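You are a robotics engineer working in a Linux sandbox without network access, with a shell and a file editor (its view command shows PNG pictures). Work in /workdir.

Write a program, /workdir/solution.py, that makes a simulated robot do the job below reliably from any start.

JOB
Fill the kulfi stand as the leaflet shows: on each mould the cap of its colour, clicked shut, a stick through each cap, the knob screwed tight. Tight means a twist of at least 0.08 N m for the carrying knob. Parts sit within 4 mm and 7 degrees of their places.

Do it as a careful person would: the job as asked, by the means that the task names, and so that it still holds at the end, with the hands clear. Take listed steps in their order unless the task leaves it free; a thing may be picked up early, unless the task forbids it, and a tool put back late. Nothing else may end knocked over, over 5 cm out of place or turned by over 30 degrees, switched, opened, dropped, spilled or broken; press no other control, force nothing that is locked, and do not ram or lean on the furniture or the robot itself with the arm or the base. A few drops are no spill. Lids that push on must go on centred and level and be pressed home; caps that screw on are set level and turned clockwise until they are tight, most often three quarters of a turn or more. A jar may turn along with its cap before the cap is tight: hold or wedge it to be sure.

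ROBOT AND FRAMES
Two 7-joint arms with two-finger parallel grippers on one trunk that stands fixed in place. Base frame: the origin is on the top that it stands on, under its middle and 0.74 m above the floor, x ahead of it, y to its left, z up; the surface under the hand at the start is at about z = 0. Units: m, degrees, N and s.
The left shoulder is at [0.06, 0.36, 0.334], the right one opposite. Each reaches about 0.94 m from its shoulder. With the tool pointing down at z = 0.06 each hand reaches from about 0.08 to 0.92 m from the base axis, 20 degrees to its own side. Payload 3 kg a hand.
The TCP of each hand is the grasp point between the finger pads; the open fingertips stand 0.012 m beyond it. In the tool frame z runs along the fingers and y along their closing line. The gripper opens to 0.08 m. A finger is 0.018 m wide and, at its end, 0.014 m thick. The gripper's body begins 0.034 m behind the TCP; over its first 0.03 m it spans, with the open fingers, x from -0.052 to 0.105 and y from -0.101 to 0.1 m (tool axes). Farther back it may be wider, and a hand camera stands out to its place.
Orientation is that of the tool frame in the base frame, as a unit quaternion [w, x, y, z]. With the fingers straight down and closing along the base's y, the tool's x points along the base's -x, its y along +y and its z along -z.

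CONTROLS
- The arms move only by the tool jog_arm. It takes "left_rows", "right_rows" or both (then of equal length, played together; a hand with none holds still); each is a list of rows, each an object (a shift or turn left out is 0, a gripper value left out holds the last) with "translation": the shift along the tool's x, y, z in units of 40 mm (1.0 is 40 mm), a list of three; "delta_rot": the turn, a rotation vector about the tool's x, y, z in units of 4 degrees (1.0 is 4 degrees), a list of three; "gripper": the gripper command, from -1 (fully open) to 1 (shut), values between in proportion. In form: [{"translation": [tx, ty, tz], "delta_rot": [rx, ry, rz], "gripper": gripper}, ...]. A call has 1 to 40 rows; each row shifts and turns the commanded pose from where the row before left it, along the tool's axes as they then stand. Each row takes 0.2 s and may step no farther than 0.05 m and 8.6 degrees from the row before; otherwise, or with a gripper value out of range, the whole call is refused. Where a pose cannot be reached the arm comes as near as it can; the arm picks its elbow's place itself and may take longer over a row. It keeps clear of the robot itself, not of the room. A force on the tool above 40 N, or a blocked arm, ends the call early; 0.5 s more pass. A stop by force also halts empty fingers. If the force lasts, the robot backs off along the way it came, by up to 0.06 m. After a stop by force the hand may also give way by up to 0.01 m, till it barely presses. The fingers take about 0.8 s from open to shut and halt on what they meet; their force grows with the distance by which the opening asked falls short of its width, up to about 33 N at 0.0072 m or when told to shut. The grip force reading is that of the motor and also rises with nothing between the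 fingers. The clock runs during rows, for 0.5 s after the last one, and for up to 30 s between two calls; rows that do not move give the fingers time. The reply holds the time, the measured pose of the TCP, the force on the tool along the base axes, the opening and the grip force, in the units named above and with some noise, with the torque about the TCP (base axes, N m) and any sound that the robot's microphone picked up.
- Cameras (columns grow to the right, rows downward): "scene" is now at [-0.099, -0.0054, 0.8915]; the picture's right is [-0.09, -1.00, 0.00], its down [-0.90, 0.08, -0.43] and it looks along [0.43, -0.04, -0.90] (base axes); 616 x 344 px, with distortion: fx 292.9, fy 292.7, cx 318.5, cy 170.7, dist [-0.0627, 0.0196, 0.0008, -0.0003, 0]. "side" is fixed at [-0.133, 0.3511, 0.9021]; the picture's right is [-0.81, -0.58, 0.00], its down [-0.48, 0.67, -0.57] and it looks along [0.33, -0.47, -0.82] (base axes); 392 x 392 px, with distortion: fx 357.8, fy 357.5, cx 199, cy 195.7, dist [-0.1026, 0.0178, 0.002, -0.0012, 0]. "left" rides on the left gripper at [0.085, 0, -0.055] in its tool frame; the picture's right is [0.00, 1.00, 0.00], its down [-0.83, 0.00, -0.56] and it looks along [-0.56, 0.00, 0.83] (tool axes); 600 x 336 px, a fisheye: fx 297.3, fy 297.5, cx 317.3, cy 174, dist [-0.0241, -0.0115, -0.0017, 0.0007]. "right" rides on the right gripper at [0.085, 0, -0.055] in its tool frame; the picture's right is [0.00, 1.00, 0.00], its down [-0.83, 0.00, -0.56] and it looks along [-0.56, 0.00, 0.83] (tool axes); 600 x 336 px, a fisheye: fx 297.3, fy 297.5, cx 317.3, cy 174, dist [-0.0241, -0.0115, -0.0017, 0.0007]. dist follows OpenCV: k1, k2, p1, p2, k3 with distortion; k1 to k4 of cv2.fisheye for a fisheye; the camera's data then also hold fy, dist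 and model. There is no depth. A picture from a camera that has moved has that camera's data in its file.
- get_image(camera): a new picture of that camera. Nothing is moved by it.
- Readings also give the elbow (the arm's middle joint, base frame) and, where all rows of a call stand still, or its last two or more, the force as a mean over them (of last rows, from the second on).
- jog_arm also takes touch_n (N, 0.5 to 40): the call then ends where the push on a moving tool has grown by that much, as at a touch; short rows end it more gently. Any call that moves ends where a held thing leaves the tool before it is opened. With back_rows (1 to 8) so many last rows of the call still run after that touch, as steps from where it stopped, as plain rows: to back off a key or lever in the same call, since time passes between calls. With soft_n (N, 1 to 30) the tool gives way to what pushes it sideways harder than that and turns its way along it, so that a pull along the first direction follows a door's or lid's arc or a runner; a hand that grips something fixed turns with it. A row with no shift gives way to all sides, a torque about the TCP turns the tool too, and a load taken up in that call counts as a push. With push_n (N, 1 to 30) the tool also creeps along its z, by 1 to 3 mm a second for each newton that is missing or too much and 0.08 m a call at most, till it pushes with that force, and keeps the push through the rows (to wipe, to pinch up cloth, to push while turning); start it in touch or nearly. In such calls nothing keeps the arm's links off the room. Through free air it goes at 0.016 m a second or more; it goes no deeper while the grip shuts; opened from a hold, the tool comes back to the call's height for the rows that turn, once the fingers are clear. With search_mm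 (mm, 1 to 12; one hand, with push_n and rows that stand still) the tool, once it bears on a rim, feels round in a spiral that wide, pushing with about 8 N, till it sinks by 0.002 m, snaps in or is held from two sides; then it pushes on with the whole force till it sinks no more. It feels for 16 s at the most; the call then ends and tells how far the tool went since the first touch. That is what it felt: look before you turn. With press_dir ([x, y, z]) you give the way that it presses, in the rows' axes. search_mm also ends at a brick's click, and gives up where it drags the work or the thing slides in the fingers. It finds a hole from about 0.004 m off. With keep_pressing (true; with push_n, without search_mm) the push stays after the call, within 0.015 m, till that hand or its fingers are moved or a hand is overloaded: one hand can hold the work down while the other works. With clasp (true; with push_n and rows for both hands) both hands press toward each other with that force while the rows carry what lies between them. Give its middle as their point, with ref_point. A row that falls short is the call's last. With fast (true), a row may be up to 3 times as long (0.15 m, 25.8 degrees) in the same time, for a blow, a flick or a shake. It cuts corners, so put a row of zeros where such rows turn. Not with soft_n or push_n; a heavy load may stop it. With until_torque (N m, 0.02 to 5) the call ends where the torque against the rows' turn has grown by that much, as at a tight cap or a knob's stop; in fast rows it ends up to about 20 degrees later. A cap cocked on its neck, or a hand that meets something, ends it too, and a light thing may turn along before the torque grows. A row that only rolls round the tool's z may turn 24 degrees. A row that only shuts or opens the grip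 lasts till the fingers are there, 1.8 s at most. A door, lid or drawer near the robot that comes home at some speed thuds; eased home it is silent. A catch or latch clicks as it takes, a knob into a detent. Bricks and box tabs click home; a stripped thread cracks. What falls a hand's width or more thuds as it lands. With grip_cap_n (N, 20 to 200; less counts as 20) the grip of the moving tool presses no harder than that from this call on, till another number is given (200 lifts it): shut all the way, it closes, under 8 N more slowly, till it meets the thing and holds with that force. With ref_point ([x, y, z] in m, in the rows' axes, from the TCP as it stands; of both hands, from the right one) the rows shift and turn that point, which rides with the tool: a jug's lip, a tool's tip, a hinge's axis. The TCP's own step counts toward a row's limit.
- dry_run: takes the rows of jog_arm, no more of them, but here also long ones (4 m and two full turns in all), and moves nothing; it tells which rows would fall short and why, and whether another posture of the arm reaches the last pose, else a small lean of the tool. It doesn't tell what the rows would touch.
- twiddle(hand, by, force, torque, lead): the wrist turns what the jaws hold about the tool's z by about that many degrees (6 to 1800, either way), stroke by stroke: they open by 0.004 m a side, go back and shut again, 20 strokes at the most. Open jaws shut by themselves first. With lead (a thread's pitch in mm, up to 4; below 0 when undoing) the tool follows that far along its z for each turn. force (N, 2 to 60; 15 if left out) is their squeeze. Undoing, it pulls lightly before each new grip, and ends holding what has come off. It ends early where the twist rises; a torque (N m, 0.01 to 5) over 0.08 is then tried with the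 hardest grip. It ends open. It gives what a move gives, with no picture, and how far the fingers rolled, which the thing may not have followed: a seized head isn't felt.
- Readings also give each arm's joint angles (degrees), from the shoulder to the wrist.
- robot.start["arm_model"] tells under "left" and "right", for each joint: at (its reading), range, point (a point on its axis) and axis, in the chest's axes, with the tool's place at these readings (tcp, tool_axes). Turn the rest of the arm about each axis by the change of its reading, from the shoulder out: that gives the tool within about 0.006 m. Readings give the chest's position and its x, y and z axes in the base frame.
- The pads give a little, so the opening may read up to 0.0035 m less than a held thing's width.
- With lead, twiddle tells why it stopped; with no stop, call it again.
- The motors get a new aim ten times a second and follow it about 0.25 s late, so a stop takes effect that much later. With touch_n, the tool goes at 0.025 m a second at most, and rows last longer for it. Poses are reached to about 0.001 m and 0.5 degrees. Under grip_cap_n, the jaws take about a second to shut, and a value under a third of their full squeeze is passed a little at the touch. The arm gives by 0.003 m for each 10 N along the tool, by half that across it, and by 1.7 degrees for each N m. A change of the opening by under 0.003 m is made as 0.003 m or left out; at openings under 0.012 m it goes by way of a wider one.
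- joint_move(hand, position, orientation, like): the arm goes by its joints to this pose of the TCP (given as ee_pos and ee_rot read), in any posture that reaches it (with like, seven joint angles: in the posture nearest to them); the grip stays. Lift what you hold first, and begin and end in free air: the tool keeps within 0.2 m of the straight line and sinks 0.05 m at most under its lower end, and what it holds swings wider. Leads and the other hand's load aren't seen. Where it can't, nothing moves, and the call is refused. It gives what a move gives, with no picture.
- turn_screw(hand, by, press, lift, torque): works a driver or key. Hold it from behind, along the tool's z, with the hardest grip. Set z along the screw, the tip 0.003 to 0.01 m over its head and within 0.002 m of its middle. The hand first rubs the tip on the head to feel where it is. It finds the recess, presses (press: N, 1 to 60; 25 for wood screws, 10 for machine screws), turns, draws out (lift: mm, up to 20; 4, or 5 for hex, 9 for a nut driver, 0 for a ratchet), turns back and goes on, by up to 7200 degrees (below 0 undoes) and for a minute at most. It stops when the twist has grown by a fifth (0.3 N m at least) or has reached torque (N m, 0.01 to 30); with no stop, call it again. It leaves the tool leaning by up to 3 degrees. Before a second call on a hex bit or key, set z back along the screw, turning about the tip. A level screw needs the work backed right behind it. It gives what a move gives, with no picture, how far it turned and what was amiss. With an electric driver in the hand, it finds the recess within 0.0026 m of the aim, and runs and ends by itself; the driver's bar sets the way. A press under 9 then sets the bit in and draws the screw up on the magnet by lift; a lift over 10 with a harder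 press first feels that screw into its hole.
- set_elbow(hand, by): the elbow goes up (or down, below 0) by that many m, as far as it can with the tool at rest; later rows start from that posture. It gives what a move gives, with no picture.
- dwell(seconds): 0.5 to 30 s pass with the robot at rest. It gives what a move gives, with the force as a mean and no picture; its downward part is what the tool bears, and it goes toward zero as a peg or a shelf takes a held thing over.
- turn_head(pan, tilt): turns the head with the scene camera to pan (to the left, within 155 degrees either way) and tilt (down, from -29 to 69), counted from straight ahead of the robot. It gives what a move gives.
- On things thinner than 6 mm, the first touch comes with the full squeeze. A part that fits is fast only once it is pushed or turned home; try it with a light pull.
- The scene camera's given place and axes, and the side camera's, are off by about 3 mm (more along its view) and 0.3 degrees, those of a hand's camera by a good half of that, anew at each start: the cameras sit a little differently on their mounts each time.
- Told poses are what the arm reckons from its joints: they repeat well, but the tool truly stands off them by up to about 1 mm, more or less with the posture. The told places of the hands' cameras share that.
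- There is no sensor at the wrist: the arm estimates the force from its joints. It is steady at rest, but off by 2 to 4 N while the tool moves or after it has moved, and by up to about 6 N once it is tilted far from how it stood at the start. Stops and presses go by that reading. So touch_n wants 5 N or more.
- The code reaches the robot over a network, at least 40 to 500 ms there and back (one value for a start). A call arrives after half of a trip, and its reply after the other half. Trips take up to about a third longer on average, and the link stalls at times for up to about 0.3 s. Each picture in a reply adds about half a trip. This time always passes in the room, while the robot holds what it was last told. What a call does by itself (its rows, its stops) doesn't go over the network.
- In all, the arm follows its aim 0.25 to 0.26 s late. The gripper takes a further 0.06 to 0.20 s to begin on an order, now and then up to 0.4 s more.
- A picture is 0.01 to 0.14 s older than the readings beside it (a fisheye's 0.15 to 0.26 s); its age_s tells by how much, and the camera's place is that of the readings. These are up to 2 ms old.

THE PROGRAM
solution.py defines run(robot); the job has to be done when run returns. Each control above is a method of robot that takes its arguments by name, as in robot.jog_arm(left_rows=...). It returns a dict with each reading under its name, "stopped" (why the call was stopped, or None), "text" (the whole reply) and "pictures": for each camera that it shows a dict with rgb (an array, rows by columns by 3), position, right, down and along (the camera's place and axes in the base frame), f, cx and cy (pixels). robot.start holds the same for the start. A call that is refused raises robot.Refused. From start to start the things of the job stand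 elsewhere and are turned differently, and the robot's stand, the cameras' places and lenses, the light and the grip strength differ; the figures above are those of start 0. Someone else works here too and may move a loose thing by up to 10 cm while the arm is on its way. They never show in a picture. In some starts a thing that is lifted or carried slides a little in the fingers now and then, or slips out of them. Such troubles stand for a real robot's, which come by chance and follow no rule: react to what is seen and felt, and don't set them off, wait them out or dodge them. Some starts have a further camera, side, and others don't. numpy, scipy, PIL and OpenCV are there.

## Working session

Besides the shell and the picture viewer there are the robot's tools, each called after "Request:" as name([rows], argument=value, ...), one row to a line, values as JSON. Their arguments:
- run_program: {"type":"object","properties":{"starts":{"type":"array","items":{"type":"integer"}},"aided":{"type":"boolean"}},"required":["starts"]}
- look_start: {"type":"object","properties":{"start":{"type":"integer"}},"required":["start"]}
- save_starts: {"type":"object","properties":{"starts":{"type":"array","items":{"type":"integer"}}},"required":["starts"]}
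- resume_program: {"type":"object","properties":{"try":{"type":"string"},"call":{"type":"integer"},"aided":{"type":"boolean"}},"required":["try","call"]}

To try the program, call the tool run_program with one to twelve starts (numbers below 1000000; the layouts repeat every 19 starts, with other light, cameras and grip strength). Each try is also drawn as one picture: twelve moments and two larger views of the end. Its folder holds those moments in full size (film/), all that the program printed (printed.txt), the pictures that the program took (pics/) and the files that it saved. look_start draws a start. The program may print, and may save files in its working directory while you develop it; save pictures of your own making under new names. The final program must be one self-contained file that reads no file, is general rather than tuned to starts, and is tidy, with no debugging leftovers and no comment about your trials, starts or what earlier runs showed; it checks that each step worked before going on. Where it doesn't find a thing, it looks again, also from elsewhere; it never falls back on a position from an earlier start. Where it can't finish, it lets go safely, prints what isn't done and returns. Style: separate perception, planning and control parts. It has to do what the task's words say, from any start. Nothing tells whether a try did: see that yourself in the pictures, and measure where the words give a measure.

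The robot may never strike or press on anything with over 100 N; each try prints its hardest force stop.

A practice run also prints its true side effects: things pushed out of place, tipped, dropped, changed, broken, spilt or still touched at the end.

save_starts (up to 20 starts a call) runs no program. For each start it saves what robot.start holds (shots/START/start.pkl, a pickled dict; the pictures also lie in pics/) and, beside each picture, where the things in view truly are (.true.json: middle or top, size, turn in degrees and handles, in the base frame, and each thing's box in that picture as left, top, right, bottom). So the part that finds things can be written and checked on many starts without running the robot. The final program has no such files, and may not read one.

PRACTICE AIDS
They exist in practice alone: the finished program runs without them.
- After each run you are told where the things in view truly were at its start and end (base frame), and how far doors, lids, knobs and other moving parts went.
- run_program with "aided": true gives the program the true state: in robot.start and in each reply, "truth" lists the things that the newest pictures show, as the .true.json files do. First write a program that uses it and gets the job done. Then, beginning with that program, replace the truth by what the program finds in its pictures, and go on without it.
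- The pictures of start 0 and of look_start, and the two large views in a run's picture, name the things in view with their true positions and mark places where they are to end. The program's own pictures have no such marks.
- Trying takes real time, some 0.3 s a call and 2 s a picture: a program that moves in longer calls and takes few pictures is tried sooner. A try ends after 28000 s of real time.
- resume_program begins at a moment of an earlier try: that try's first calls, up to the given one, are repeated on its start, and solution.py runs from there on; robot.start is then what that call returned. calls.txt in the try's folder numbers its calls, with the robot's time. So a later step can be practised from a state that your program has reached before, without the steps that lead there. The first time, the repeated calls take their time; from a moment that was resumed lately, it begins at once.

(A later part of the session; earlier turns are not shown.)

```bash
cd /workdir; cat src/c_scene.py
```

```text
# ======================================================================================
# Perception: finding the stand and the parts, and keeping track of them
# ======================================================================================

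CELL = 0.002
LEAST_SCORE = 0.27
LEAST_SUPPORT = 0.19
SURE_SUPPORT = 0.26
LEAST_FALLEN = 0.145  # of a fallen part's votes times its support
# Where a held part is looked for: how far down the fingers (m), give or take so much (m), and how many pixels wide.
SLIDES = ((0.0, 0.001, 8), (0.0, 0.004, 30), (0.009, 0.003, 20), (0.017, 0.003, 20))
LEVELS = np.arange(0.006, 0.04, 0.008)  # the heights at which the edges of a fallen part are looked for
DIRECTIONS = heading(np.arange(0, 180, 12))
WORK_MIDDLE = np.array([0.38, 0.0])
GRID = np.stack(np.meshgrid(np.arange(0.04, 0.62, CELL), np.arange(-0.72, 0.72, CELL), indexing="ij"), -1)


def upright(shape, place, height=0.0):
    return Body(shape, np.array([place[0], place[1], height]), UP)


def grid_in(view, height):
    """Where the grid's cells show in the view at this height, and how much the view counts for each."""
    points = np.concatenate([GRID, np.full(GRID.shape[:2] + (1,), height)], -1)
    pixels = view.project(points)
    steepness = unit(view.eye - points)[..., 2]
    return pixels, ((view.sample(view.free.astype(np.float32), pixels) > 0.99) * steepness ** 4).astype(np.float32)


def edges_on_grid(view, height, directions):
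    """For each direction, how clearly the view shows a level edge across it in each cell; and the cells' weights."""
    pixels, weight = grid_in(view, height)
    flat = view.sample(cv2.GaussianBlur(view.rgb, (0, 0), 0.8), pixels)
    gx, gy = (cv2.Scharr(flat, cv2.CV_32F, dy, 1 - dy) / 32 for dy in (0, 1))
    xx, xy, yy = (gx * gx).sum(2), (gx * gy).sum(2), (gy * gy).sum(2)
    edges = []
    for cos, sin in directions.astype(np.float32):
        across = np.maximum(xx * cos * cos + 2 * xy * cos * sin + yy * sin * sin, 0)
        edge = np.maximum(np.sqrt(across) - 1.5 * np.sqrt(np.maximum(xx + yy - across, 0)), 0) ** 2
        edges.append(np.float32(edge / (edge + (1.5 * view.faint) ** 2)))
    return np.array(edges), weight


def rim_votes(views, height, radius):
    """For each cell of the grid, how well the views bear out a level circle round it (0 to 1)."""
    votes, weights = np.zeros((2, *GRID.shape[:2]), np.float32)
    for view in views:
        edges, weight = edges_on_grid(view, height, DIRECTIONS)
        own = np.zeros((*GRID.shape[:2], 2), np.float32)
        for edge, (cos, sin) in zip(edges, DIRECTIONS):
            for step in (radius / CELL, -radius / CELL):
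                shift = np.array([[1, 0, step * sin], [0, 1, step * cos]])
                own += cv2.warpAffine(np.dstack([weight * edge, weight]), shift, edge.shape[::-1]) / 30
        votes += cv2.dilate(own[..., 0], np.ones((3, 3)))
        weights += own[..., 1]
    return votes / (weights + 0.2)


def mean_on_grid(views, images, heights):
    """For each cell of the grid, the mean of the views' images at these heights over it."""
    total, weights = np.zeros((2, *GRID.shape[:2]), np.float32)
    for view, image in zip(views, images):
        for height in heights:
            pixels, weight = grid_in(view, height)
            total += weight * view.sample(image, pixels)
            weights += weight
    return total / (weights + 0.2 * len(heights))


def rod_image(view):
    """How clearly each pixel lies on something thin and yellowish (0 to 1)."""
    yellow = cv2.GaussianBlur(view.rgb @ np.float32([1, 1, -2]), (0, 0), 1.0)
    ridge = cv2.morphologyEx(yellow, cv2.MORPH_TOPHAT, cv2.getStructuringElement(cv2.MORPH_ELLIPSE, (17, 17)))
    return ridge ** 2 / (ridge ** 2 + 20 ** 2)


def likeness(patch, colour, tints):
    """How like the tints are to the patch in that colour (0 to 1)."""
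    depth = np.linalg.norm(patch.tints[colour])
    miss = np.linalg.norm(tints[..., :2] - patch.tints[colour], axis=-1) / (0.09 + 0.27 * depth)
    off = np.maximum(patch.lightness[0] - 0.7 * depth - tints[..., 2], tints[..., 2] - patch.lightness[1])
    return np.exp(-0.5 * (miss ** 2 + (off.clip(0) / 0.2) ** 2))


def cell_at(place):
    return tuple(np.round((place - GRID[0, 0]) / CELL).astype(int))


def peaks(votes, least, apart, count):
    """The best places on the grid, with their votes."""
    votes, found = cv2.GaussianBlur(votes, (0, 0), 0.8), []
    while len(found) < count and votes.max() > least:
        place = GRID[np.unravel_index(votes.argmax(), votes.shape)]
        found.append((place, float(votes.max())))
        votes = votes * (np.linalg.norm(GRID - place, axis=2) > apart)
    return found


@dataclass
class Stand:
    """The kulfi stand: its centre on the table, and the direction from there to the yellow mould's ring."""
    centre: np.ndarray
    angle: float

    def bearing(self, colour):
        return self.angle + 72 * COLOURS.index(colour)

    def place(self, colour):
        """The middle of that colour's ring; for any other colour, the post."""
        return self.centre + RING_CIRCLE * heading(self.bearing(colour)) if colour in COLOURS else self.centre

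    def bodies(self):
        return ([upright(DISC, self.centre), upright(POST, self.centre)]
                + [upright(shape, self.place(colour)) for colour in COLOURS for shape in (RING, CUP)])

    def moved(self, motion):
        rot, shift = motion
        return Stand(rot[:2, :2] @ self.centre + shift[:2], self.angle + np.degrees(np.arctan2(rot[1, 0], rot[0, 0])))


@dataclass
class Tray:
    centre: np.ndarray
    angle: float

    def beyond_rim(self, points):
        """How far outside the rim the points are, seen from above; below zero inside it."""
        local = (points[..., :2] - self.centre) @ heading(self.angle + np.array([0, 90])).T
        return (np.abs(local) - TRAY_SIZE / 2).max(-1)


@dataclass(eq=False)
class Part:
    """A part that is still to be fitted, where it was last seen."""
    kind: Kind
    colour: str
    body: Body

    @property
    def fallen(self):
        return self.body.tilt > FALLEN

    @property
    def patch(self):
        return self.kind.side if self.fallen else self.kind.top

    def bodies(self):
        return [self.body] + [Body(HOLDER, self.body.foot, UP)] * (self.kind is STICKS and not self.fallen)

    def patch_points(self):
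        return np.vstack([self.body.ring(height, self.patch.radius) for height in self.patch.heights])

    def likeness(self, views, others):
        """How like its own colour the views show it (0 to 1); the steeper a view, the more it counts."""
        points, total, weights = self.patch_points(), 0.0, 0.0
        for view in views:
            seen = points[view.shows(points, others)]
            if len(seen):
                tints = np.median(view.tints(view.project(seen)[None])[0], 0)
                weight = unit(view.eye - seen[0])[2] ** 4 * (len(seen) / len(points)) ** 4
                total += weight * np.log(likeness(self.patch, self.colour, tints) + 0.05)
                weights += weight
        return np.exp(total / weights) if weights > (len(views) > 1) * 0.1 else 0.0


def find_stand(views):
    """The stand, with the ring nearest to the robot taken for the front one; None if the views don't show it."""
    discs = peaks(rim_votes(views, DISC.height, DISC.radius) * (GRID[..., 0] > 0.15), 0.45, 0.1, 1)
    if not discs:
        return None
    centre, angles = discs[0][0], np.arange(144.0, 216.0)
    cells = np.round((centre + RING_CIRCLE * heading(angles[:, None] + 72 * np.arange(5)) - GRID[0, 0]) / CELL)
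    rims = [(RING.height, RING.radius)] + [(kind.seat + kind.rim[0], kind.rim[1]) for kind in (MOULDS, CAPS)]
    votes = cv2.GaussianBlur(np.max([rim_votes(views, *rim) for rim in rims], 0), (0, 0), 1.5)
    return Stand(centre, angles[cv2.remap(votes, *np.float32(cells.T[::-1]), cv2.INTER_LINEAR).sum(0).argmax()])


def find_trays(views, stand):
    """The trays on either side of the stand, or those of them that the views show."""
    seen = [edges_on_grid(view, TRAY_RIM, np.eye(2)) for view in views]
    edges = sum(edge * weight for edge, weight in seen) / (sum(weight for _, weight in seen) + 0.1)
    edges, angles = [cv2.blur(edge, (3, 3)) for edge in edges], np.arange(-24.0, 24.1, 1.5)
    middle, votes = int(TRAY_SIZE.max() / CELL * 0.75), []
    for angle in angles:
        axes, vote = heading(angle + np.array([0, 90])), 0
        for i, edge in enumerate(edges):
            sides = (np.array([-0.5, 0.5])[:, None, None] * TRAY_SIZE[i] * axes[i]
                     + np.linspace(-0.45, 0.45, 100)[:, None] * TRAY_SIZE[1 - i] * axes[1 - i])
            kernel = np.zeros((2 * middle + 1, 2 * middle + 1), np.float32)
            np.add.at(kernel, tuple(np.round(sides.reshape(-1, 2) / CELL).astype(int).T + middle), 1 / 400)
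            vote = vote + cv2.filter2D(edge, -1, kernel, borderType=cv2.BORDER_CONSTANT)
        votes.append(vote)
    best, aside = np.argmax(votes, 0), np.abs(GRID[..., 1] - stand.centre[1]) > 0.17
    return [Tray(place, angles[best[cell_at(place)]])
            for place, _ in peaks(np.max(votes, 0) * aside, 0.35, TRAY_SIZE.min(), 2)]


def find_leaflet(views):
    """The middle of the line on which the leaflet's white stands on the table; None if the views don't show it."""
    white, weights = np.zeros((2, *GRID.shape[:2]), np.float32)
    for view in views:
        pixels, weight = grid_in(view, 0.0)
        lightness = view.tints(pixels)[..., 2]
        if weight.any():
            white += weight * np.clip((lightness - np.percentile(lightness[weight > 0], 70)) / 0.3, 0, 1)
            weights += weight
    strip = cv2.blur(white / (weights + 0.01), (round(LEAFLET_WIDTH / CELL), 5))
    found = peaks((np.roll(strip, -3, 0) - np.roll(strip, 3, 0)) * (GRID[..., 0] > 0.44), 0.3, 0.1, 1)
    return found[0][0] if found else None


def clear_of(bodies, radius):
    """The cells of the grid on which something of this radius has room beside the bodies."""
    room = np.ones(GRID.shape[:2], bool)
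    for x, y, width, _ in (column for body in bodies for column in body.columns()):
        room &= np.hypot(GRID[..., 0] - x, GRID[..., 1] - y) > width + radius
    return room


def find_parts(views, kind, colours, known):
    """The upright parts of a kind and of these colours that the views show, beside the known bodies."""
    votes = rim_votes(views, TRAY_FLOOR - 0.001 + kind.rim[0], kind.rim[1])
    if kind is STICKS:
        votes = np.sqrt(votes * mean_on_grid(views, [rod_image(view) for view in views], np.linspace(0.05, 0.135, 6)))
    found = peaks(votes * (GRID[..., 0] < 0.53) * clear_of(known, kind.rim[1] - 0.005), 0.3, 1.5 * kind.rim[1], 20)
    parts = [[Part(kind, colour, upright(kind.shape, place, TRAY_FLOOR)) for colour in colours] for place, _ in found]
    scores = np.reshape([vote * part.likeness(views, known) for row, (_, vote) in zip(parts, found) for part in row],
                        (len(found), len(colours)))
    return [parts[i][j] for i, j in zip(*linear_sum_assignment(-scores)) if scores[i, j] > LEAST_SCORE]


def resting(shape, tilt, bearing):
    """A body that rests on a tray with its middle over the origin, tilted towards the bearing."""
    cos, sin = heading(tilt)
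    axis = np.r_[sin * heading(bearing), cos]
    lift = max(radius * sin - height * cos for height, radius in shape.outline)
    return Body(shape, np.r_[-axis[:2] * shape.height / 2, TRAY_FLOOR + lift], axis)


def edges_by_level(views):
    """For each of the levels and directions, how clearly the views show an edge at or next to each cell."""
    def widened(edges, weight):
        return np.array([cv2.dilate(edge, np.ones((3, 3))) for edge in edges]) * weight, weight

    sums = [[sum(part) for part in zip(*(widened(*edges_on_grid(view, height, DIRECTIONS)) for view in views))]
            for height in LEVELS]
    return [edges / (weights + 0.1) for edges, weights in sums]


def gathered(maps, offsets):
    """For each cell, the mean of the maps, each read at its offset from that cell."""
    return sum(np.roll(each, -np.round(offset[:2] / CELL).astype(int), (0, 1))
               for each, offset in zip(maps, offsets)) / len(offsets)


def outline_votes(edges, body):
    """For each cell, how well the edges bear out the body, as seen from above, shifted from the origin to there."""
    points, tangents = body.contour(UP, 0.006)
    hidden = body.contains(points[:, None] + np.arange(0, 0.05, 0.002)[:, None] * UP).any(1)
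    seen = ~hidden & (np.abs(tangents[:, 2]) < 0.9)
    levels = np.abs(points[seen, 2:] - LEVELS).argmin(1)
    directions = np.abs(tangents[seen, :2] @ DIRECTIONS.T).argmin(1)
    return gathered([edges[i][j] for i, j in zip(levels, directions)], points[seen])


def settle(views, part, others, reach=11):
    """The part where it best fits the views that look down on it, and how well they bear it out."""
    body = part.body
    weights = np.array([view.shows(body.middle[None], others)[0] * unit(view.eye - body.middle)[2] for view in views])
    views = [views[i] for i in np.argsort(-weights)[:3] if weights[i] > min(0.7, 0.9 * weights.max())]
    side = unit(np.cross(UP, body.axis) + [1e-6, 0, 0])
    spread = [0.003, 0.003, 0.003, 6, 6, 6] if part.fallen else [0.003, 0.003, 0.001, 0, 0, 0]
    motion, support = fit_bodies(views, [body], spread, reach, others, body.middle, np.c_[np.cross(side, UP), side, UP])
    part = replace(part, body=body.moved(motion))
    return part, support * min(2 * part.likeness(views, others), 1)


def find_fallen(views, edges, kind, colour, known, back):
    """A part where it has fallen, short of the table's back, and how well the views bear it out; or None and 0."""
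    if kind is STICKS:
        images = [rod_image(view) for view in views]
    else:
        images = [np.float32(likeness(kind.side, colour, view.tints(view.pixels))) for view in views]
    paint = mean_on_grid(views, images, [0.007 + kind.shape.radius * 0.7])
    room = clear_of(known, 0.002 if kind is STICKS else -0.005) * (GRID[..., 0] > 0.13) * (GRID[..., 0] < back)
    guesses = []
    for tilt in kind.tilts:
        for bearing in np.arange(0, 360, 0.6 / kind.shape.height if tilt < 180 else 360):
            body = resting(kind.shape, tilt, bearing)
            points = body.at(np.linspace(0, 0.14, 24)[:, None]) if kind is STICKS else body.ring(*kind.side.heights, 0.006)
            votes = outline_votes(edges, body) * np.sqrt(gathered([paint] * len(points), points)) * room
            guesses += [(vote, body.moved((np.eye(3), np.r_[place, 0]))) for place, vote in peaks(votes, 0.0, 0.05, 2)]
    fits = [(*settle(views, Part(kind, colour, body), known), vote)
            for vote, body in sorted(guesses, key=lambda guess: -guess[0])[:4 if kind is STICKS else 16]]
    part, support, vote = max(fits, key=lambda fit: fit[1] * fit[2], default=(None, 0, 0))
    return (part, support) if support * vote > LEAST_FALLEN * (2 if kind is STICKS else 1) else (None, 0.0)


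class Scene:
    """Where the stand and the loose parts were last seen, and what is on the stand."""

    def __init__(self):
        self.leaflet = None
        self.stand = None
        self.trays = []
        self.loose = []
        self.empty_holders = []
        self.fitted = []  # the steps whose parts are on the stand

    def standing(self, shape, place):
        """A body of the shape that stands at the place, on a tray or on the table."""
        return upright(shape, place, TRAY_FLOOR * any(tray.beyond_rim(place) < 0 for tray in self.trays))

    def home(self, kind, colour):
        return upright(kind.shape, self.stand.place(colour), kind.seat)

    def receiver(self, kind, colour):
        """The body that is to take a part, where that can be seen on its own."""
        if kind is KNOBS:
            return upright(POST, self.stand.centre)
        return self.home(BELOW[kind], colour) if kind in BELOW else None

    def assembly(self):
        return self.stand.bodies() + [self.home(*step) for step in self.fitted] if self.stand else []

    def loose_bodies(self, without=None):
        return [body for part in self.loose if part is not without for body in part.bodies()]

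    def candidates(self, kind, colour):
        return [part for part in self.loose if part.kind is kind and (kind is STICKS or part.colour == colour)]

    def lacks(self, kind, colour):
        """Whether fewer such parts are known to be loose than are still to be fitted."""
        wanted = [step for step in STEPS if step not in self.fitted and step[0] is kind
                  and (kind is STICKS or step[1] == colour)]
        return len(self.candidates(kind, colour)) < len(wanted)

    def free_places(self, kind, without=None):
        """A few places at which a part of the kind can be stood: in the empty holders, or else well apart on the trays."""
        others = self.assembly() + self.loose_bodies(without)
        if kind is STICKS:
            return [holder.foot for holder in self.empty_holders
                    if all(np.linalg.norm((body.foot - holder.foot)[:2]) > 0.015 for body in others)]
        spots = GRID[::5, ::5]
        room = np.min([np.linalg.norm(spots - body.middle[:2], axis=2) - body.shape.radius
                       for body in others + self.empty_holders], 0, initial=0.11)
        on_tray = np.any([tray.beyond_rim(spots) < -0.045 for tray in self.trays], 0)
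        votes = (room > 0.055) * on_tray * (1 + 5 * room - np.linalg.norm((spots - WORK_MIDDLE) * [2, 1], axis=2))
        return [np.r_[place, TRAY_FLOOR] for place, _ in peaks(np.kron(votes, np.ones((5, 5))), 0.1, 0.09, 6)]

    def take_up(self, part):
        self.loose.remove(part)
        self.empty_holders += part.bodies()[1:]

    def take_survey(self, views):
        """Finds the stand and all loose parts anew."""
        if self.leaflet is None:
            self.leaflet = find_leaflet(views)
        stand, before = find_stand(views), self.loose if self.stand else None
        if stand and self.stand:
            stand.angle += 72 * round((self.stand.angle - stand.angle) / 72)
        self.stand, self.loose = stand or self.stand, []
        if self.stand is None:
            return
        self.trays = max(find_trays(views, self.stand), self.trays, key=len)
        wanted = [(kind, "bamboo" if kind is STICKS else colour) for kind, colour in STEPS
                  if (kind, colour) not in self.fitted]
        for kind in (CAPS, MOULDS, STICKS, KNOBS):
            colours = [colour for wanted_kind, colour in wanted if wanted_kind is kind]
            self.loose += find_parts(views, kind, colours, self.assembly() + self.loose_bodies()) if colours else []
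        for part in self.loose:
            part.body = self.standing(part.kind.shape, part.body.foot)
            wanted.remove((part.kind, part.colour))
        moved = [part for part in self.loose if before is not None and part.kind is not STICKS
                 and not any(old.kind is part.kind and np.linalg.norm(old.body.foot - part.body.foot) < 0.006
                             and not old.fallen for old in before)]
        if moved or wanted:
            self.look_for_fallen(views, moved, wanted)

    def look_for_fallen(self, views, moved, missing):
        """Sees whether the parts that are missing, or that seem to stand at new places, have fallen over."""
        edges, back = edges_by_level(views), 0.56 if self.leaflet is None else self.leaflet[0] - 0.005
        for kind, colour, part in [(part.kind, part.colour, part) for part in moved] + [(*it, None) for it in missing]:
            others = self.assembly() + self.loose_bodies(without=part)
            fallen, support = find_fallen(views, edges, kind, colour, others, back)
            if fallen and not part:
                self.loose.append(fallen)
            elif fallen and support > settle(views, part, others)[1] + 0.05:
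                part.body = fallen.body

    def track_part(self, view, part):
        """Sharpens a loose part's place; tells whether it is still there."""
        others = self.assembly() + self.loose_bodies(without=part)
        motion, support = fit_bodies([view], part.bodies(), [0.003, 0.003, 0.0, 0, 0, 0], 10, others)
        found = replace(part, body=part.body.moved(motion))
        if support < (SURE_SUPPORT if part.kind is STICKS else LEAST_SUPPORT):
            return False
        glossy = part.kind is KNOBS and support > 0.35  # the knob's gloss can hide its black
        if found.likeness([view], others) < 0.3 and not glossy:
            return False
        part.body = found.body
        return True

    def track_stand(self, view, held=()):
        """Sharpens the stand's place; tells whether it is still there."""
        motion, support = fit_bodies([view], self.assembly(), [0.003, 0.003, 0, 0, 0, 3.0], 10,
                                     [*held, *self.loose_bodies()])
        if support >= LEAST_SUPPORT:
            self.stand = self.stand.moved(motion)
        return support >= LEAST_SUPPORT

    def locate(self, view, body, held=()):
        """Where a body of the assembly truly is, and the fit's support."""
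        others = [other for other in self.assembly()
                  if other.shape is not body.shape or np.linalg.norm(other.foot - body.foot) > 0.01]
        motion, support = fit_bodies([view], [body], [0.001, 0.001, 0, 0, 0, 0], 6, [*held, *others])
        return body.moved(motion), support

    def check_home(self, view, kind, colour, short=0.0):
        """Notes and tells whether the view shows that part in its home, or at most that far short of it."""
        self.fitted = [step for step in self.fitted if step != (kind, colour)]
        found = self.track_stand(view) and any(
            self.locate(view, self.home(kind, colour).moved((np.eye(3), lift * UP)))[1] >= SURE_SUPPORT
            for lift in np.arange(0.0, short + 0.001, 0.002))
        self.fitted += [(kind, colour)] * found
        return found


def stick_tip(view, body):
    """A ray to the lower end of a held stick, where its hue ends or its shade takes a step; None if it shows no end."""
    level = body.at((view.eye - body.foot) @ body.axis)
    line = level + STICK.radius * unit(view.eye - level) - body.axis / np.linspace(1 / 0.096, 1 / 0.6, 560)[:, None]
    colours = np.log(view.sample(view.rgb, view.project(line)[None])[0] + 8)
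    change = colours - np.median(colours[:200], 0)
    shade = change.mean(1, keepdims=True)
    steps = shade[:, 0] - np.cumsum(np.gradient(cv2.GaussianBlur(shade, (0, 0), 4)[:, 0]).clip(-0.004, 0.004))
    unlike = np.hypot(np.linalg.norm(change - shade, axis=1) / 0.13, (steps - np.median(steps[:200])) / 0.22)
    end = np.cumsum(1 - np.minimum(unlike, 2)).argmax()
    return unit(line[end] - view.eye) if 110 < end < len(line) - 20 else None


def stick_slide(view, body):
    """The motion by which a held stick has slid along the fingers, as the rim of its upper end shows it."""
    around = np.r_[-50:51:10, 130:231:10]
    rim = body.at(STICK.height - STICK_BEVEL) + STICK.radius * heading(around) @ view.tool[:, :2].T
    tangents = heading(around + 90) @ view.tool[:, :2].T
    fits = []
    for drop, slide, reach in SLIDES:
        lower = -drop * body.axis
        (rot, shift), support = fit_motion([view], lambda _, motion: (rim + lower + motion[1], tangents), view.tcp,
                                           view.tool, np.array([0, 0.0002, slide, 0, 0, 0]), reach)
        fits.append((support - 0.15 * bool(fits), support, (rot, shift + lower)))
    _, support, motion = max(fits, key=lambda fit: fit[0])
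    return motion if support > 0.4 else STILL


def track_held_stick(view, body):
    """As track_held, for a stick: its sides give its lean across the picture, and its two ends the rest."""
    tcp, tool = view.tcp, view.tool
    motion, support = fit_bodies([view], [replace(body, shape=STICK_SIDES)], [0, 0.0004, 0, 0.5, 0, 0], 8, [], tcp, tool)
    body = body.moved(motion)
    body = body.moved(stick_slide(view, body))
    ray = stick_tip(view, body)
    if support < LEAST_SUPPORT or ray is None:
        return None
    pivot = body.at((tcp - body.foot) @ body.axis)
    length = np.linalg.norm(pivot - body.foot)
    eye = view.eye - (STICK.radius - STICK_BEVEL) * tool[:, 0]
    nearest = eye + ray * ((pivot - eye) @ ray)
    foot = nearest + ray * np.sqrt(max(length ** 2 - ((nearest - pivot) ** 2).sum(), 0))
    return Body(STICK, foot, unit(pivot - foot))


def track_held(view, body):
    """Where a part now sits between the fingers, having been where body says; None if it can't be made out."""
    if body.shape is STICK:
        return track_held_stick(view, body)
    fits = []
    for drop, slide, reach in SLIDES:
        lower = replace(body, foot=body.at(-drop))
        motion, support = fit_bodies([view], [lower], [slide, 0.0004, slide, 0.2, 1200 * slide, 0], reach,
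                                     pivot=view.tcp, frame=view.tool)
        fits.append((support - 0.04 * bool(fits), support, lower.moved(motion)))
    _, support, body = max(fits, key=lambda fit: fit[0])
    return body if support >= LEAST_SUPPORT else None
```

```bash
cd /workdir; cat src/d_planning.py
```

```text
# ======================================================================================
# Planning: tool poses, the arms' kinematics, clearances, and the choice of a way
# ======================================================================================
# A pose is [x, y, z, yaw, pitch]: at yaw 0 and pitch 0 the fingers point down and the hand's camera is on
# the robot's side; pitch tips the fingers towards the camera's side.

TRAVEL_HEIGHT = 0.31  # of the TCP, where a hand begins and ends a move by the joints
HOVER_HEIGHT = 0.22   # of the TCP, where an empty hand is clear of all things
CARRY_HEIGHT = 0.185  # of a carried part's foot
CLOSE_OVER = 0.04     # how far over its grasp a hand halts for a close look
LIMIT_MARGIN = 4.0
STRETCHED_ELBOW = 33.0
WIDEST_SWING = 120.0
FARTHEST_BACK = -64.0  # of the shoulder, on a way from one posture to another
BERTH = 0.018
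PARKED = np.array([0.0, -25.0, -70.0, 118.0, 0.0, 85.0, -45.0])
NEAREST_LEAFLET = np.array([0.49, 0.0])  # the room is taken to be this tight until the leaflet has been seen
BASE_PLATE = np.array([0.123, 0.14, 0.08])  # how far the hand's corners keep from either arm's foot
HEAD_POLE = (np.array([0.04, 0.0, 0.0]), np.array([-0.1, 0.0, 0.9]), 0.07)


def turns_about(axis, angles):
    cross = np.cross(np.eye(3), axis)
    angles = np.radians(angles)[..., None, None]
    return np.eye(3) + np.sin(angles) * cross + (1 - np.cos(angles)) * (cross @ cross)


def tool_axes(poses):
    return turns_about(UP, poses[..., 3]) @ np.diag([-1.0, 1.0, -1.0]) @ turns_about([0, 1.0, 0], poses[..., 4])


def pose_of(position, axes):
    return np.r_[position, np.degrees([np.arctan2(-axes[0, 1], axes[1, 1]), np.arctan2(axes[2, 0], -axes[2, 2])])]


def wrap(angle):
    return (angle + 180.0) % 360.0 - 180.0


def at_height(poses, height):
    raised = np.array(poses, float)
    raised[..., 2] = height
    return raised


def lifted(poses, by):
    return at_height(poses, np.asarray(poses)[..., 2] + by)


def way_up(poses, sidestep, height):
    """The corners of the way from a grasp up to the height: straight, or with a step aside close over the grasp."""
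    if not sidestep.any():
        return [at_height(poses, height)]
    aside = lifted(poses, CLOSE_OVER) + np.r_[sidestep, 0, 0, 0]
    return [lifted(poses, CLOSE_OVER), aside, at_height(aside, height)]


def distance_to_segment(points, start, end):
    span = end - start
    share = np.clip(((points - start) * span).sum(-1) / (span ** 2).sum(-1), 0, 1)
    return np.linalg.norm(points - start - share[..., None] * span, axis=-1)


def hand_underside(opening):
    """Points on the lower faces of fingers, gripper body and camera, in the tool's axes."""
    def patch(x0, x1, y0, y1, z0, z1):
        x, y = np.meshgrid(np.linspace(x0, x1, 2 + int((x1 - x0) / 0.009)),
                           np.linspace(y0, y1, 2 + int((y1 - y0) / 0.009)))
        return np.stack([x, y, z0 + (z1 - z0) * (y - y0) / (y1 - y0)], -1).reshape(-1, 3)

    pad = opening / 2
    finger = np.vstack([patch(-0.009, 0.009, pad, pad + 0.014, 0.012, 0.012),
                        patch(-0.01, 0.01, pad + 0.014, pad + 0.034, -0.002, -0.022)])
    return np.vstack([finger, finger * [1, -1, 1], patch(-0.031, 0.031, -0.101, 0.101, -0.034, -0.034),
                      patch(-0.052, -0.036, -0.03, 0.03, -0.034, -0.034),
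                      patch(0.04, 0.105, -0.035, 0.035, -0.034, -0.034)])


class Space:
    """What stands in the arms' way: the room, and the things of the job as upright columns (x, y, radius, top)."""

    def __init__(self, bodies=(), trays=(), leaflet=None):
        self.trays = trays
        self.columns = [(*body.at(body.shape.height / 2)[:2],
                         body.shape.radius + body.shape.height / 2 * np.hypot(*body.axis[:2]),
                         max(body.foot[2], body.at(body.shape.height)[2]) + body.shape.radius * np.hypot(*body.axis[:2]))
                        for body in bodies]
        self.origin, self.doubt = (NEAREST_LEAFLET, 0.14) if leaflet is None else (leaflet, 0.04)

    def room_gap(self, points):
        """How far points are from the table, the leaning leaflet, and the wall with its rack and its door frame."""
        x, y, z = np.moveaxis(points - [*self.origin, 0.0], -1, 0)
        leaflet = np.maximum((0.55 * z - x) * 0.87, z - 0.27)
        rack = np.maximum.reduce([-0.15 - x, 0.615 - self.doubt - y, 0.28 - z])
        door_frame = np.maximum(0.05 - x, 0.69 - self.doubt + y)
        return np.minimum.reduce([z, leaflet, 0.17 - x, rack, door_frame])

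    def column_gap(self, points):
        gap = np.full(points.shape[:-1], 1.0)
        lowest = points[..., 2].min(initial=1.0)
        for x, y, radius, top in self.columns:
            if top > lowest - 0.12:
                beside = np.hypot(points[..., 0] - x, points[..., 1] - y) - radius
                gap = np.minimum(gap, np.maximum(beside, points[..., 2] - top))
        return gap

    def hand_gap(self, poses, opening):
        """How much room the hand has at each pose, and on its way straight down to it."""
        points = poses[:, None, :3] + hand_underside(opening) @ tool_axes(poses).transpose(0, 2, 1)
        rims = [np.maximum(np.abs(tray.beyond_rim(points)) - 0.004, points[..., 2] - TRAY_RIM) for tray in self.trays]
        return np.minimum.reduce([self.column_gap(points), self.room_gap(points + 0.01 * UP), *rims]).min(1)


class Arm:
    """One arm's kinematics, for many postures (joint angles) at once."""

    HAND_CORNERS = np.array([[x, y, z] for z in (-0.04, -0.09) for x, y in
                             ((0.0, -0.085), (0.0, 0.085), (-0.035, 0.0), (0.088, 0.0))] + [[0.0, 0.0, 0.0]])
    NATURAL = np.array([[-100, 100], [-45, 50], [-100, 100], [70, 165], [-150, 150], [-10, 110], [-45, -45]])

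    def __init__(self, model, chest):
        self.reference = np.array(model["at"], float)
        self.limits = np.array(model["range"], float)
        self.limits[[0, 2]] = self.limits[[0, 2]].clip(-WIDEST_SWING, WIDEST_SWING)
        self.limits[3, 0] = STRETCHED_ELBOW
        self.pivots = np.array(model["point"]) + chest
        self.axes = unit(np.array(model["axis"], float))
        self.tcp = np.array(model["tcp"]) + chest
        self.tool = np.array(model["tool_axes"], float).T
        self.base = self.pivots[0]
        self.neighbours = [HEAD_POLE]

    def frames(self, postures):
        """The joints' pivots and axes, the TCP and the tool's axes."""
        rot, shift = np.tile(np.eye(3), (len(postures), 1, 1)), np.zeros((len(postures), 3))
        pivots, axes = [], []
        for pivot, axis, angle in zip(self.pivots, self.axes, (postures - self.reference).T):
            pivots.append(rot @ pivot + shift)
            axes.append(rot @ axis)
            rot = rot @ turns_about(axis, angle)
            shift = pivots[-1] - rot @ pivot
        return np.stack(pivots, 1), np.stack(axes, 1), rot @ self.tcp + shift, rot @ self.tool

    def reach(self, postures, poses, steps, any_yaw=False):
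        """Moves to the poses by least joint motion, as the robot does; gives the postures and what they miss by."""
        wanted = tool_axes(poses)
        for step in range(steps + 1):
            pivots, axes, tcp, tool = self.frames(postures)
            turn = np.cross(tool, wanted, axis=1)
            error = np.hstack([poses[:, :3] - tcp, turn[..., 2] if any_yaw else turn.sum(2) / 2])
            if step == steps:
                upside_down = (tool[..., 2] * wanted[..., 2]).sum(1) < 0
                return postures, np.abs(error).max(1) + upside_down
            jacobian = np.concatenate([np.cross(axes, tcp[:, None] - pivots), axes], 2)
            gram = jacobian.transpose(0, 2, 1) @ jacobian + 2e-5 * np.eye(6)
            change = np.degrees(jacobian @ np.linalg.solve(gram, error[..., None]))[..., 0]
            postures = postures + change / np.maximum(np.abs(change).max(1, keepdims=True) / 20, 1)

    def way(self, start, end, count):
        """Poses from start to end (left out: the start), bent round the arm's base."""
        def polar(poses):
            flat = poses[..., :2] - self.base[:2]
            return np.concatenate([np.linalg.norm(flat, axis=-1)[..., None],
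                                   np.arctan2(flat[..., 1:], flat[..., :1]), poses[..., 2:]], -1)

        share = np.linspace(0, 1, count + 1)[1:].reshape(-1, *[1] * np.ndim(start))
        way = polar(start) + share * (polar(end) - polar(start))
        way[..., :2] = self.base[:2] + way[..., :1] * np.stack([np.cos(way[..., 1]), np.sin(way[..., 1])], -1)
        return way

    def at_ease(self, poses):
        """The poses, pushed a little away from either arm's base where near it, and drawn in where far out."""
        eased = np.array(poses, float)
        for base, far in ((self.base[:2], 0.66), (self.base[:2] * [1, -1], np.inf)):
            radius = np.linalg.norm(poses[..., :2] - base, axis=-1, keepdims=True)
            eased[..., :2] += unit(poses[..., :2] - base) * np.clip(np.clip(radius, 0.34, far) - radius, -0.1, 0.07)
        return eased

    def spheres(self, postures):
        """Spheres that fill the hand, and those that fill the forearm; and the upper arm's capsules."""
        pivots, axes, tcp, tool = self.frames(postures)
        shoulder, elbow, wrist = (pivots[:, [i]] for i in (0, 3, 5))
        hand = tcp[:, None] + self.HAND_CORNERS @ tool.transpose(0, 2, 1)
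        links = np.concatenate([elbow, (elbow + wrist) / 2, (elbow + 3 * wrist) / 4, wrist, wrist + 0.06 * axes[:, [5]],
                                wrist - 0.06 * axes[:, [5]], (tcp - 0.18 * tool[..., 2])[:, None]], 1)
        across = 0.065 * axes[:, [1]]
        capsules = [(shoulder * [1, 1, 0], shoulder, 0.075), (shoulder - across, shoulder + across, 0.065),
                    (shoulder, elbow, 0.07)]
        return hand, links, capsules

    def capsules(self, posture):
        """The whole arm in one posture as capsules (start, end, radius), with the berth that the other arm gives it."""
        hand, links, capsules = self.spheres(posture[None])
        capsules += [(links[0, 0], links[0, 3], 0.08), (links[0, 3], hand[0, -1], 0.11)]
        return [(start, end, radius + BERTH) for start, end, radius in capsules]

    def clearance(self, postures, space):
        """How far hand and forearm stay from the rest of the robot and the room, and the forearm from the things."""
        hand, links, own = self.spheres(postures)
        gaps = [np.minimum(space.room_gap(links), space.column_gap(links)) - 0.062, space.room_gap(hand[:, 4:8]) - 0.02,
                (np.abs(np.abs(hand) - np.abs(self.base) * [1, 1, 0]) - BASE_PLATE).max(2)]
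        for start, end, radius in own + self.neighbours:
            gaps.append(distance_to_segment(hand, start, end) - radius - 0.022)
        for start, end, radius in own[:2] + self.neighbours:
            gaps.append(distance_to_segment(links, start, end) - radius - 0.058)
        return np.concatenate(gaps, 1).min(1)

    def strain(self, postures, space):
        """A cost that grows near the joints' limits and where clearance is short; infinite beyond."""
        gap = self.clearance(postures, space)
        slack = np.minimum(postures - self.limits[:, 0], self.limits[:, 1] - postures).min(1) - LIMIT_MARGIN
        return np.where((gap > 0) & (slack > 0), np.exp(-gap.clip(0) / 0.015) + np.exp(-slack.clip(0) / 5), np.inf)

    def follow(self, postures, corners, space):
        """Plays ways from corner to corner (each an array of poses); gives the last postures and the worst strains."""
        postures, worst = postures.copy(), np.zeros(len(postures))
        for start, end in zip(corners, corners[1:]):
            span = np.abs(end - start).max(0, initial=0) / [0.04, 0.04, 0.04, 15.0, 15.0]
            for poses in self.way(start, end, int(span.max()) + 2):
                live = np.isfinite(worst)
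                postures[live], miss = self.reach(postures[live], poses[live], 3)
                strain = np.maximum(worst[live], self.strain(postures[live], space))
                worst[live] = np.where(miss < 0.002, strain, np.inf)
        return postures, worst

    def postures_at(self, poses):
        """A spread of postures for each of the poses, which share their position; and which pose each is for."""
        seeds = np.random.default_rng(1).uniform(*self.NATURAL.T, (240, 7))
        seeds[:120, [2, 4]] *= 0.3
        tipped = np.repeat(poses[:1], len(seeds), 0)
        tipped[:, 3:] = poses[np.arange(len(seeds)) % len(poses), 3:]
        seeds, miss = self.reach(seeds, tipped, 25, any_yaw=True)
        seeds = seeds[(miss < 0.05) & (seeds[:, 3] > 25)]
        seeds = seeds[np.argsort(np.abs(seeds[:, [2, 4]]).sum(1))]
        seeds = seeds[np.sort(np.unique(np.round(seeds[:, [0, 2, 4]] / 22), axis=0, return_index=True)[1])][:60]
        index = np.tile(np.arange(len(poses)), len(seeds))
        postures = np.repeat(seeds, len(poses), 0)
        _, axes, _, tool = self.frames(postures)
        wanted = tool_axes(poses[index])[..., 1]
        roll = np.arctan2((np.cross(tool[..., 1], wanted) * axes[:, 6]).sum(1), (tool[..., 1] * wanted).sum(1))
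        middle = self.limits[6].mean()
        postures[:, 6] = middle + wrap(postures[:, 6] + np.degrees(roll) - middle)
        postures, miss = self.reach(postures, poses[index], 8)
        return postures[miss < 0.001], index[miss < 0.001]


def awkwardness(postures):
    """A small cost for an elbow or a wrist that is swung aside."""
    return (postures[:, 2] / 100) ** 2 + (postures[:, 4] / 200) ** 2


@dataclass
class Plan:
    """How one hand gets to a pose: the posture to travel to, and what that and all that follows costs."""
    hand: str
    pose: np.ndarray
    sidestep: np.ndarray
    posture: np.ndarray
    cost: float


def plan_carries(arm, postures, starts, ends, costs, space):
    """For each start, the best of the end poses (each kept at the start's pitch) to go over to and sink to.

    Gives those poses, with the yaw unwrapped the way the hand is to turn, and the ways' costs.
    """
    each = 2 * len(ends)
    postures, starts = np.repeat(postures, each, 0), np.repeat(starts, each, 0)
    goals = np.tile(np.repeat(ends, 2, 0), (len(starts) // each, 1))
    turn = wrap(goals[:, 3] - starts[:, 3])
    turn[1::2] -= 360 * np.sign(turn[1::2] + 1e-9)
    goals[:, 3] = starts[:, 3] + turn
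    over = at_height(goals, starts[:, 2])
    total = np.tile(np.repeat(costs, 2), len(starts) // each) + np.abs(turn) / 500
    live = np.abs(turn) < 290
    total[~live] = np.inf
    postures, across = arm.follow(postures[live], [starts[live], over[live]], space)
    postures, down = arm.follow(postures, [over[live], goals[live]], space)
    total[live] += across + down + awkwardness(postures)
    best = total.reshape(-1, each).argmin(1) + np.arange(0, len(total), each)
    return goals[best], total[best]


def plan_approach(hand, arm, poses, costs, sidestep, space, onward):
    """The best plan for coming down to one of the poses; None if there is none.

    onward(postures, poses) gives the cost of what is to follow from there.
    """
    postures, index = arm.postures_at(poses)
    cost = costs[index] + awkwardness(postures) + arm.strain(postures, space)
    keep = np.argsort(cost)[:min(700, np.isfinite(cost).sum())]
    postures, poses, cost = postures[keep], poses[index[keep]], cost[keep]
    corners = [poses, *way_up(poses, sidestep, HOVER_HEIGHT)]
    entries, strain = arm.follow(postures, corners + [arm.at_ease(at_height(corners[-1], TRAVEL_HEIGHT))], space)
    cost = cost + strain
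    keep = np.argsort(cost)[:min(300, np.isfinite(cost).sum())]
    if len(keep):
        cost[keep] += onward(postures[keep], poses[keep])
    for i in sorted(keep, key=cost.__getitem__)[:5]:
        if cost[i] < np.inf and plan_travel(arm, PARKED, entries[i], space):
            return Plan(hand, poses[i], sidestep, entries[i], cost[i])
    return None


def plan_travel(arm, start, goal, space, variant=0):
    """Postures, a short hop apart, that take an arm from start to goal high above the work; None if there are none.

    Each variant gives another way.
    """
    def plain(posture):
        """Two untwisted postures that face the same way: one upright, one drawn in."""
        swing = np.clip(posture[0] + 0.8 * posture[2], -80, 60)
        return [np.r_[max(swing, 0), shoulder, min(swing, 0), elbow, 0, 85, posture[6]]
                for shoulder, elbow in ((-15, 120), (FARTHEST_BACK, 150))]

    def room(postures):
        hand, links, _ = arm.spheres(postures)
        wrist_out = np.linalg.norm((links[:, 3] - arm.base)[:, :2], axis=1)
        return np.minimum.reduce([hand[..., 2].min(1) - 0.215, space.room_gap(hand).min(1) - 0.03,
                                  wrist_out - 0.075, arm.clearance(postures, space)])

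    def free(firsts, lasts):
        """Which straight ways have room; next to an end that is short of room they may be so too."""
        way = np.linspace(firsts, lasts, 25)
        away = np.abs(way[..., None, :6] - ends[:, :6]).max(-1)
        least = (room(ends) - 0.002 + 0.001 * (away - 10).clip(0)).min(-1).clip(None, 0)
        return (room(way.reshape(-1, 7)).reshape(least.shape) > least).all(0)

    def length(firsts, lasts):
        return np.linalg.norm((lasts - firsts) * [1, 1, 1, 1, 0.5, 0.5, 0.2], axis=-1)

    ends, random = np.array([start, goal]), np.random.default_rng(variant)
    if not variant and free(ends[:1], ends[1:])[0]:
        return short_hops(arm, ends)
    stops = random.dirichlet([0.3, 0.3, 0.15, 0.4, 0.15, 0.4], 900) @ np.array([*ends, *plain(start), *plain(goal)])
    stops = np.clip(stops + random.normal(0, 1, (900, 7)) * random.uniform(5, 22, (900, 1)),
                    arm.limits[:, 0] + 8, arm.limits[:, 1] - 8)
    stops[:, 1] = stops[:, 1].clip(FARTHEST_BACK)
    stops = stops[room(stops) > 0]
    firsts, lasts = (np.flatnonzero(free(end, stops)) for end in ends)
    if not len(firsts) or not len(lasts):
        return None
    pairs = np.vstack([np.tile(np.intersect1d(firsts, lasts), (2, 1)).T,
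                       np.c_[random.choice(firsts, 4000), random.choice(lasts, 4000)]])
    first, last = stops[pairs.T]
    cost = length(start, first) + length(first, last) + length(last, goal) + 40 * (pairs[:, 0] != pairs[:, 1])
    for batch in np.array_split(np.argsort(cost), 10):
        found = pairs[batch[free(first[batch], last[batch])]]
        if len(found):
            return short_hops(arm, [start, *stops[list(dict.fromkeys(found[0]))], goal])
    return None


def short_hops(arm, route):
    """Divides a route of postures so that on each hop the tool keeps near a straight line."""
    hops = []
    for first, last in zip(route, route[1:]):
        tcp = arm.frames(np.linspace(first, last, 25))[2]
        bow = distance_to_segment(tcp, tcp[0], tcp[-1] + 1e-6).max()
        sag = min(tcp[0, 2], tcp[-1, 2]) - tcp[:, 2].min()
        hops += list(np.linspace(first, last, int(np.sqrt(max(bow / 0.12, sag / 0.03))) + 2)[1:])
    return hops


def pose_for(grip, foot, yaw):
    """The pose at which a part (grip: where it is in the tool's axes) stands upright with its foot at that point."""
    pose = np.array([0.0, 0.0, 0.0, yaw, np.degrees(np.arctan2(grip.axis[0], -grip.axis[2]))])
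    pose[:3] = foot - tool_axes(pose) @ grip.foot
    return pose


def grasp_poses(kind, body, yaws, pitch):
    """Poses that take an upright part; a tipped hand holds it higher, for its fingers' corners to clear the floor."""
    cos, sin = heading(abs(pitch))
    point = body.at(kind.grasp + FINGERTIP * (cos - 1) + FINGER_WIDTH / 2 * sin)
    return np.array([[*point, yaw, pitch] for yaw in yaws])


@dataclass
class Aim:
    """Where a part's foot is to go, the hand's yaws that may put it there, and a cost for each."""
    foot: np.ndarray
    yaws: np.ndarray
    costs: np.ndarray

    def poses(self, kind, grip, space):
        """The poses that have the held part there with room for the hand to let go, and their costs."""
        poses = np.array([pose_for(grip, self.foot, wrap(yaw)) for yaw in self.yaws])
        roomy = space.hand_gap(poses, kind.opening) > 0.002
        return poses[roomy], self.costs[roomy]


def aim_at_rest(foot):
    return Aim(foot, np.arange(0.0, 360.0, 36.0), np.zeros(10))


def aim_at_home(kind, colour, scene):
    """At a ring the hand keeps its camera outside, where the post is not in its way."""
    foot = scene.home(kind, colour).foot
    if kind is KNOBS:
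        return aim_at_rest(foot)
    aside = np.array([0.0, -12.0, 12.0] + [-45.0, 45.0] * (kind is STICKS))
    return Aim(foot, scene.stand.bearing(colour) + 180 + aside, np.sqrt(np.abs(aside) / 130))


def carry_height(kind):
    """Where the TCP is when a held part clears all that stands on the table."""
    return CARRY_HEIGHT + kind.grasp


def waiting_height(kind):
    """Where a held part's foot waits over its place; a stick's end waits where it shows against the plain cap."""
    return kind.ledges[0] + (0.028 if kind is STICKS else 0.014)


def sidesteps_for(arm, body, space):
    """No step aside; and for a part near an arm's base, where it is cramped, also a step away from that."""
    base = min(arm.base[:2], arm.base[:2] * [1, -1], key=lambda base: np.linalg.norm(body.foot[:2] - base))
    step = 0.07 * unit(body.foot[:2] - base)
    swept = np.vstack([body.ring(0.0, body.shape.radius) + np.r_[share * step, CLOSE_OVER] for share in (0.5, 1)])
    if np.linalg.norm(body.foot[:2] - base) < 0.32 and space.column_gap(swept).min() > 0.005:
        return [np.zeros(2), step]
    return [np.zeros(2)]


def roomy_grasps(kind, body, pitch, sidestep, space):
    """Grasp poses all round a part to which the hand can come down, and how much room it has at each."""
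    poses = grasp_poses(kind, body, np.arange(-185.0, 175.0, 5.0), pitch)
    passed = [poses] + [lifted(poses, CLOSE_OVER) + np.r_[share * sidestep, 0, 0, 0]
                        for share in (0.3, 0.6, 1) if sidestep.any()]
    gaps = np.min([space.hand_gap(each, kind.opening) for each in passed], 0)
    best = (gaps.reshape(-1, 3) + [0, 0.001, 0]).argmax(1) + np.arange(0, len(poses), 3)
    best = best[gaps[best] >= 0.004]
    return poses[best], gaps[best]


def plan_pick(arms, space, kind, body, aim, bias):
    """The best plan for taking a part so that it can be brought to the aim; None if there is none.

    bias(hand, pitch) gives a cost to begin with.
    """
    options = [(bias(hand, pitch) + abs(pitch) / 10 + 0.7 * sidestep.any(), hand, pitch, sidestep)
               for hand in arms for pitch in (0.0, -14.0, 14.0, -26.0, 26.0, -38.0, 38.0)
               for sidestep in sidesteps_for(arms[hand], body, space)]
    best = None
    for extra, hand, pitch, sidestep in sorted(options, key=lambda option: option[0]):
        if best and best.cost < extra + 1.2:
            break
        arm, (poses, gaps) = arms[hand], roomy_grasps(kind, body, pitch, sidestep, space)
        if not len(poses):
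            continue
        axes = tool_axes(poses[0])
        ends, costs = aim.poses(kind, body.moved((axes.T, -axes.T @ poses[0, :3])), space)
        if not len(ends):
            continue

        def onward(postures, starts):
            corners = [starts, *way_up(starts, sidestep, carry_height(kind))]
            postures, lift = arm.follow(postures, corners, space)
            return lift + plan_carries(arm, postures, corners[-1], ends, costs, space)[1]

        plan = plan_approach(hand, arm, poses, extra + 2 * np.exp(-gaps / 0.008), sidestep, space, onward)
        if plan and (best is None or plan.cost < best.cost):
            best = plan
    return best


def lookout(plan, point):
    """The highest pose on a plan's way down from which the hand's camera has the point well inside its picture."""
    top = way_up(plan.pose, plan.sidestep, HOVER_HEIGHT)[-1]
    for height in np.linspace(HOVER_HEIGHT, plan.pose[2] + CLOSE_OVER, 8):
        pose = at_height(top, height)
        right, down, along = CAMERA_AXES @ ((point - pose[:3]) @ tool_axes(pose) - CAMERA_MOUNT)
        if abs(down) < 0.42 * along and abs(right) < 0.9 * along:
            break
    return pose


def plan_view(arm, place, space):
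    """A posture with the hand at the place and its camera looking about straight down; None if there is none."""
    poses = np.array([[*place, yaw, 29.0] for yaw in (0.0, -20.0, 20.0)])
    postures, index = arm.postures_at(poses)
    cost = arm.strain(postures, space) + awkwardness(postures) + (index > 0) if len(index) else [np.inf]
    return postures[np.argmin(cost)] if np.isfinite(cost).any() else None
```

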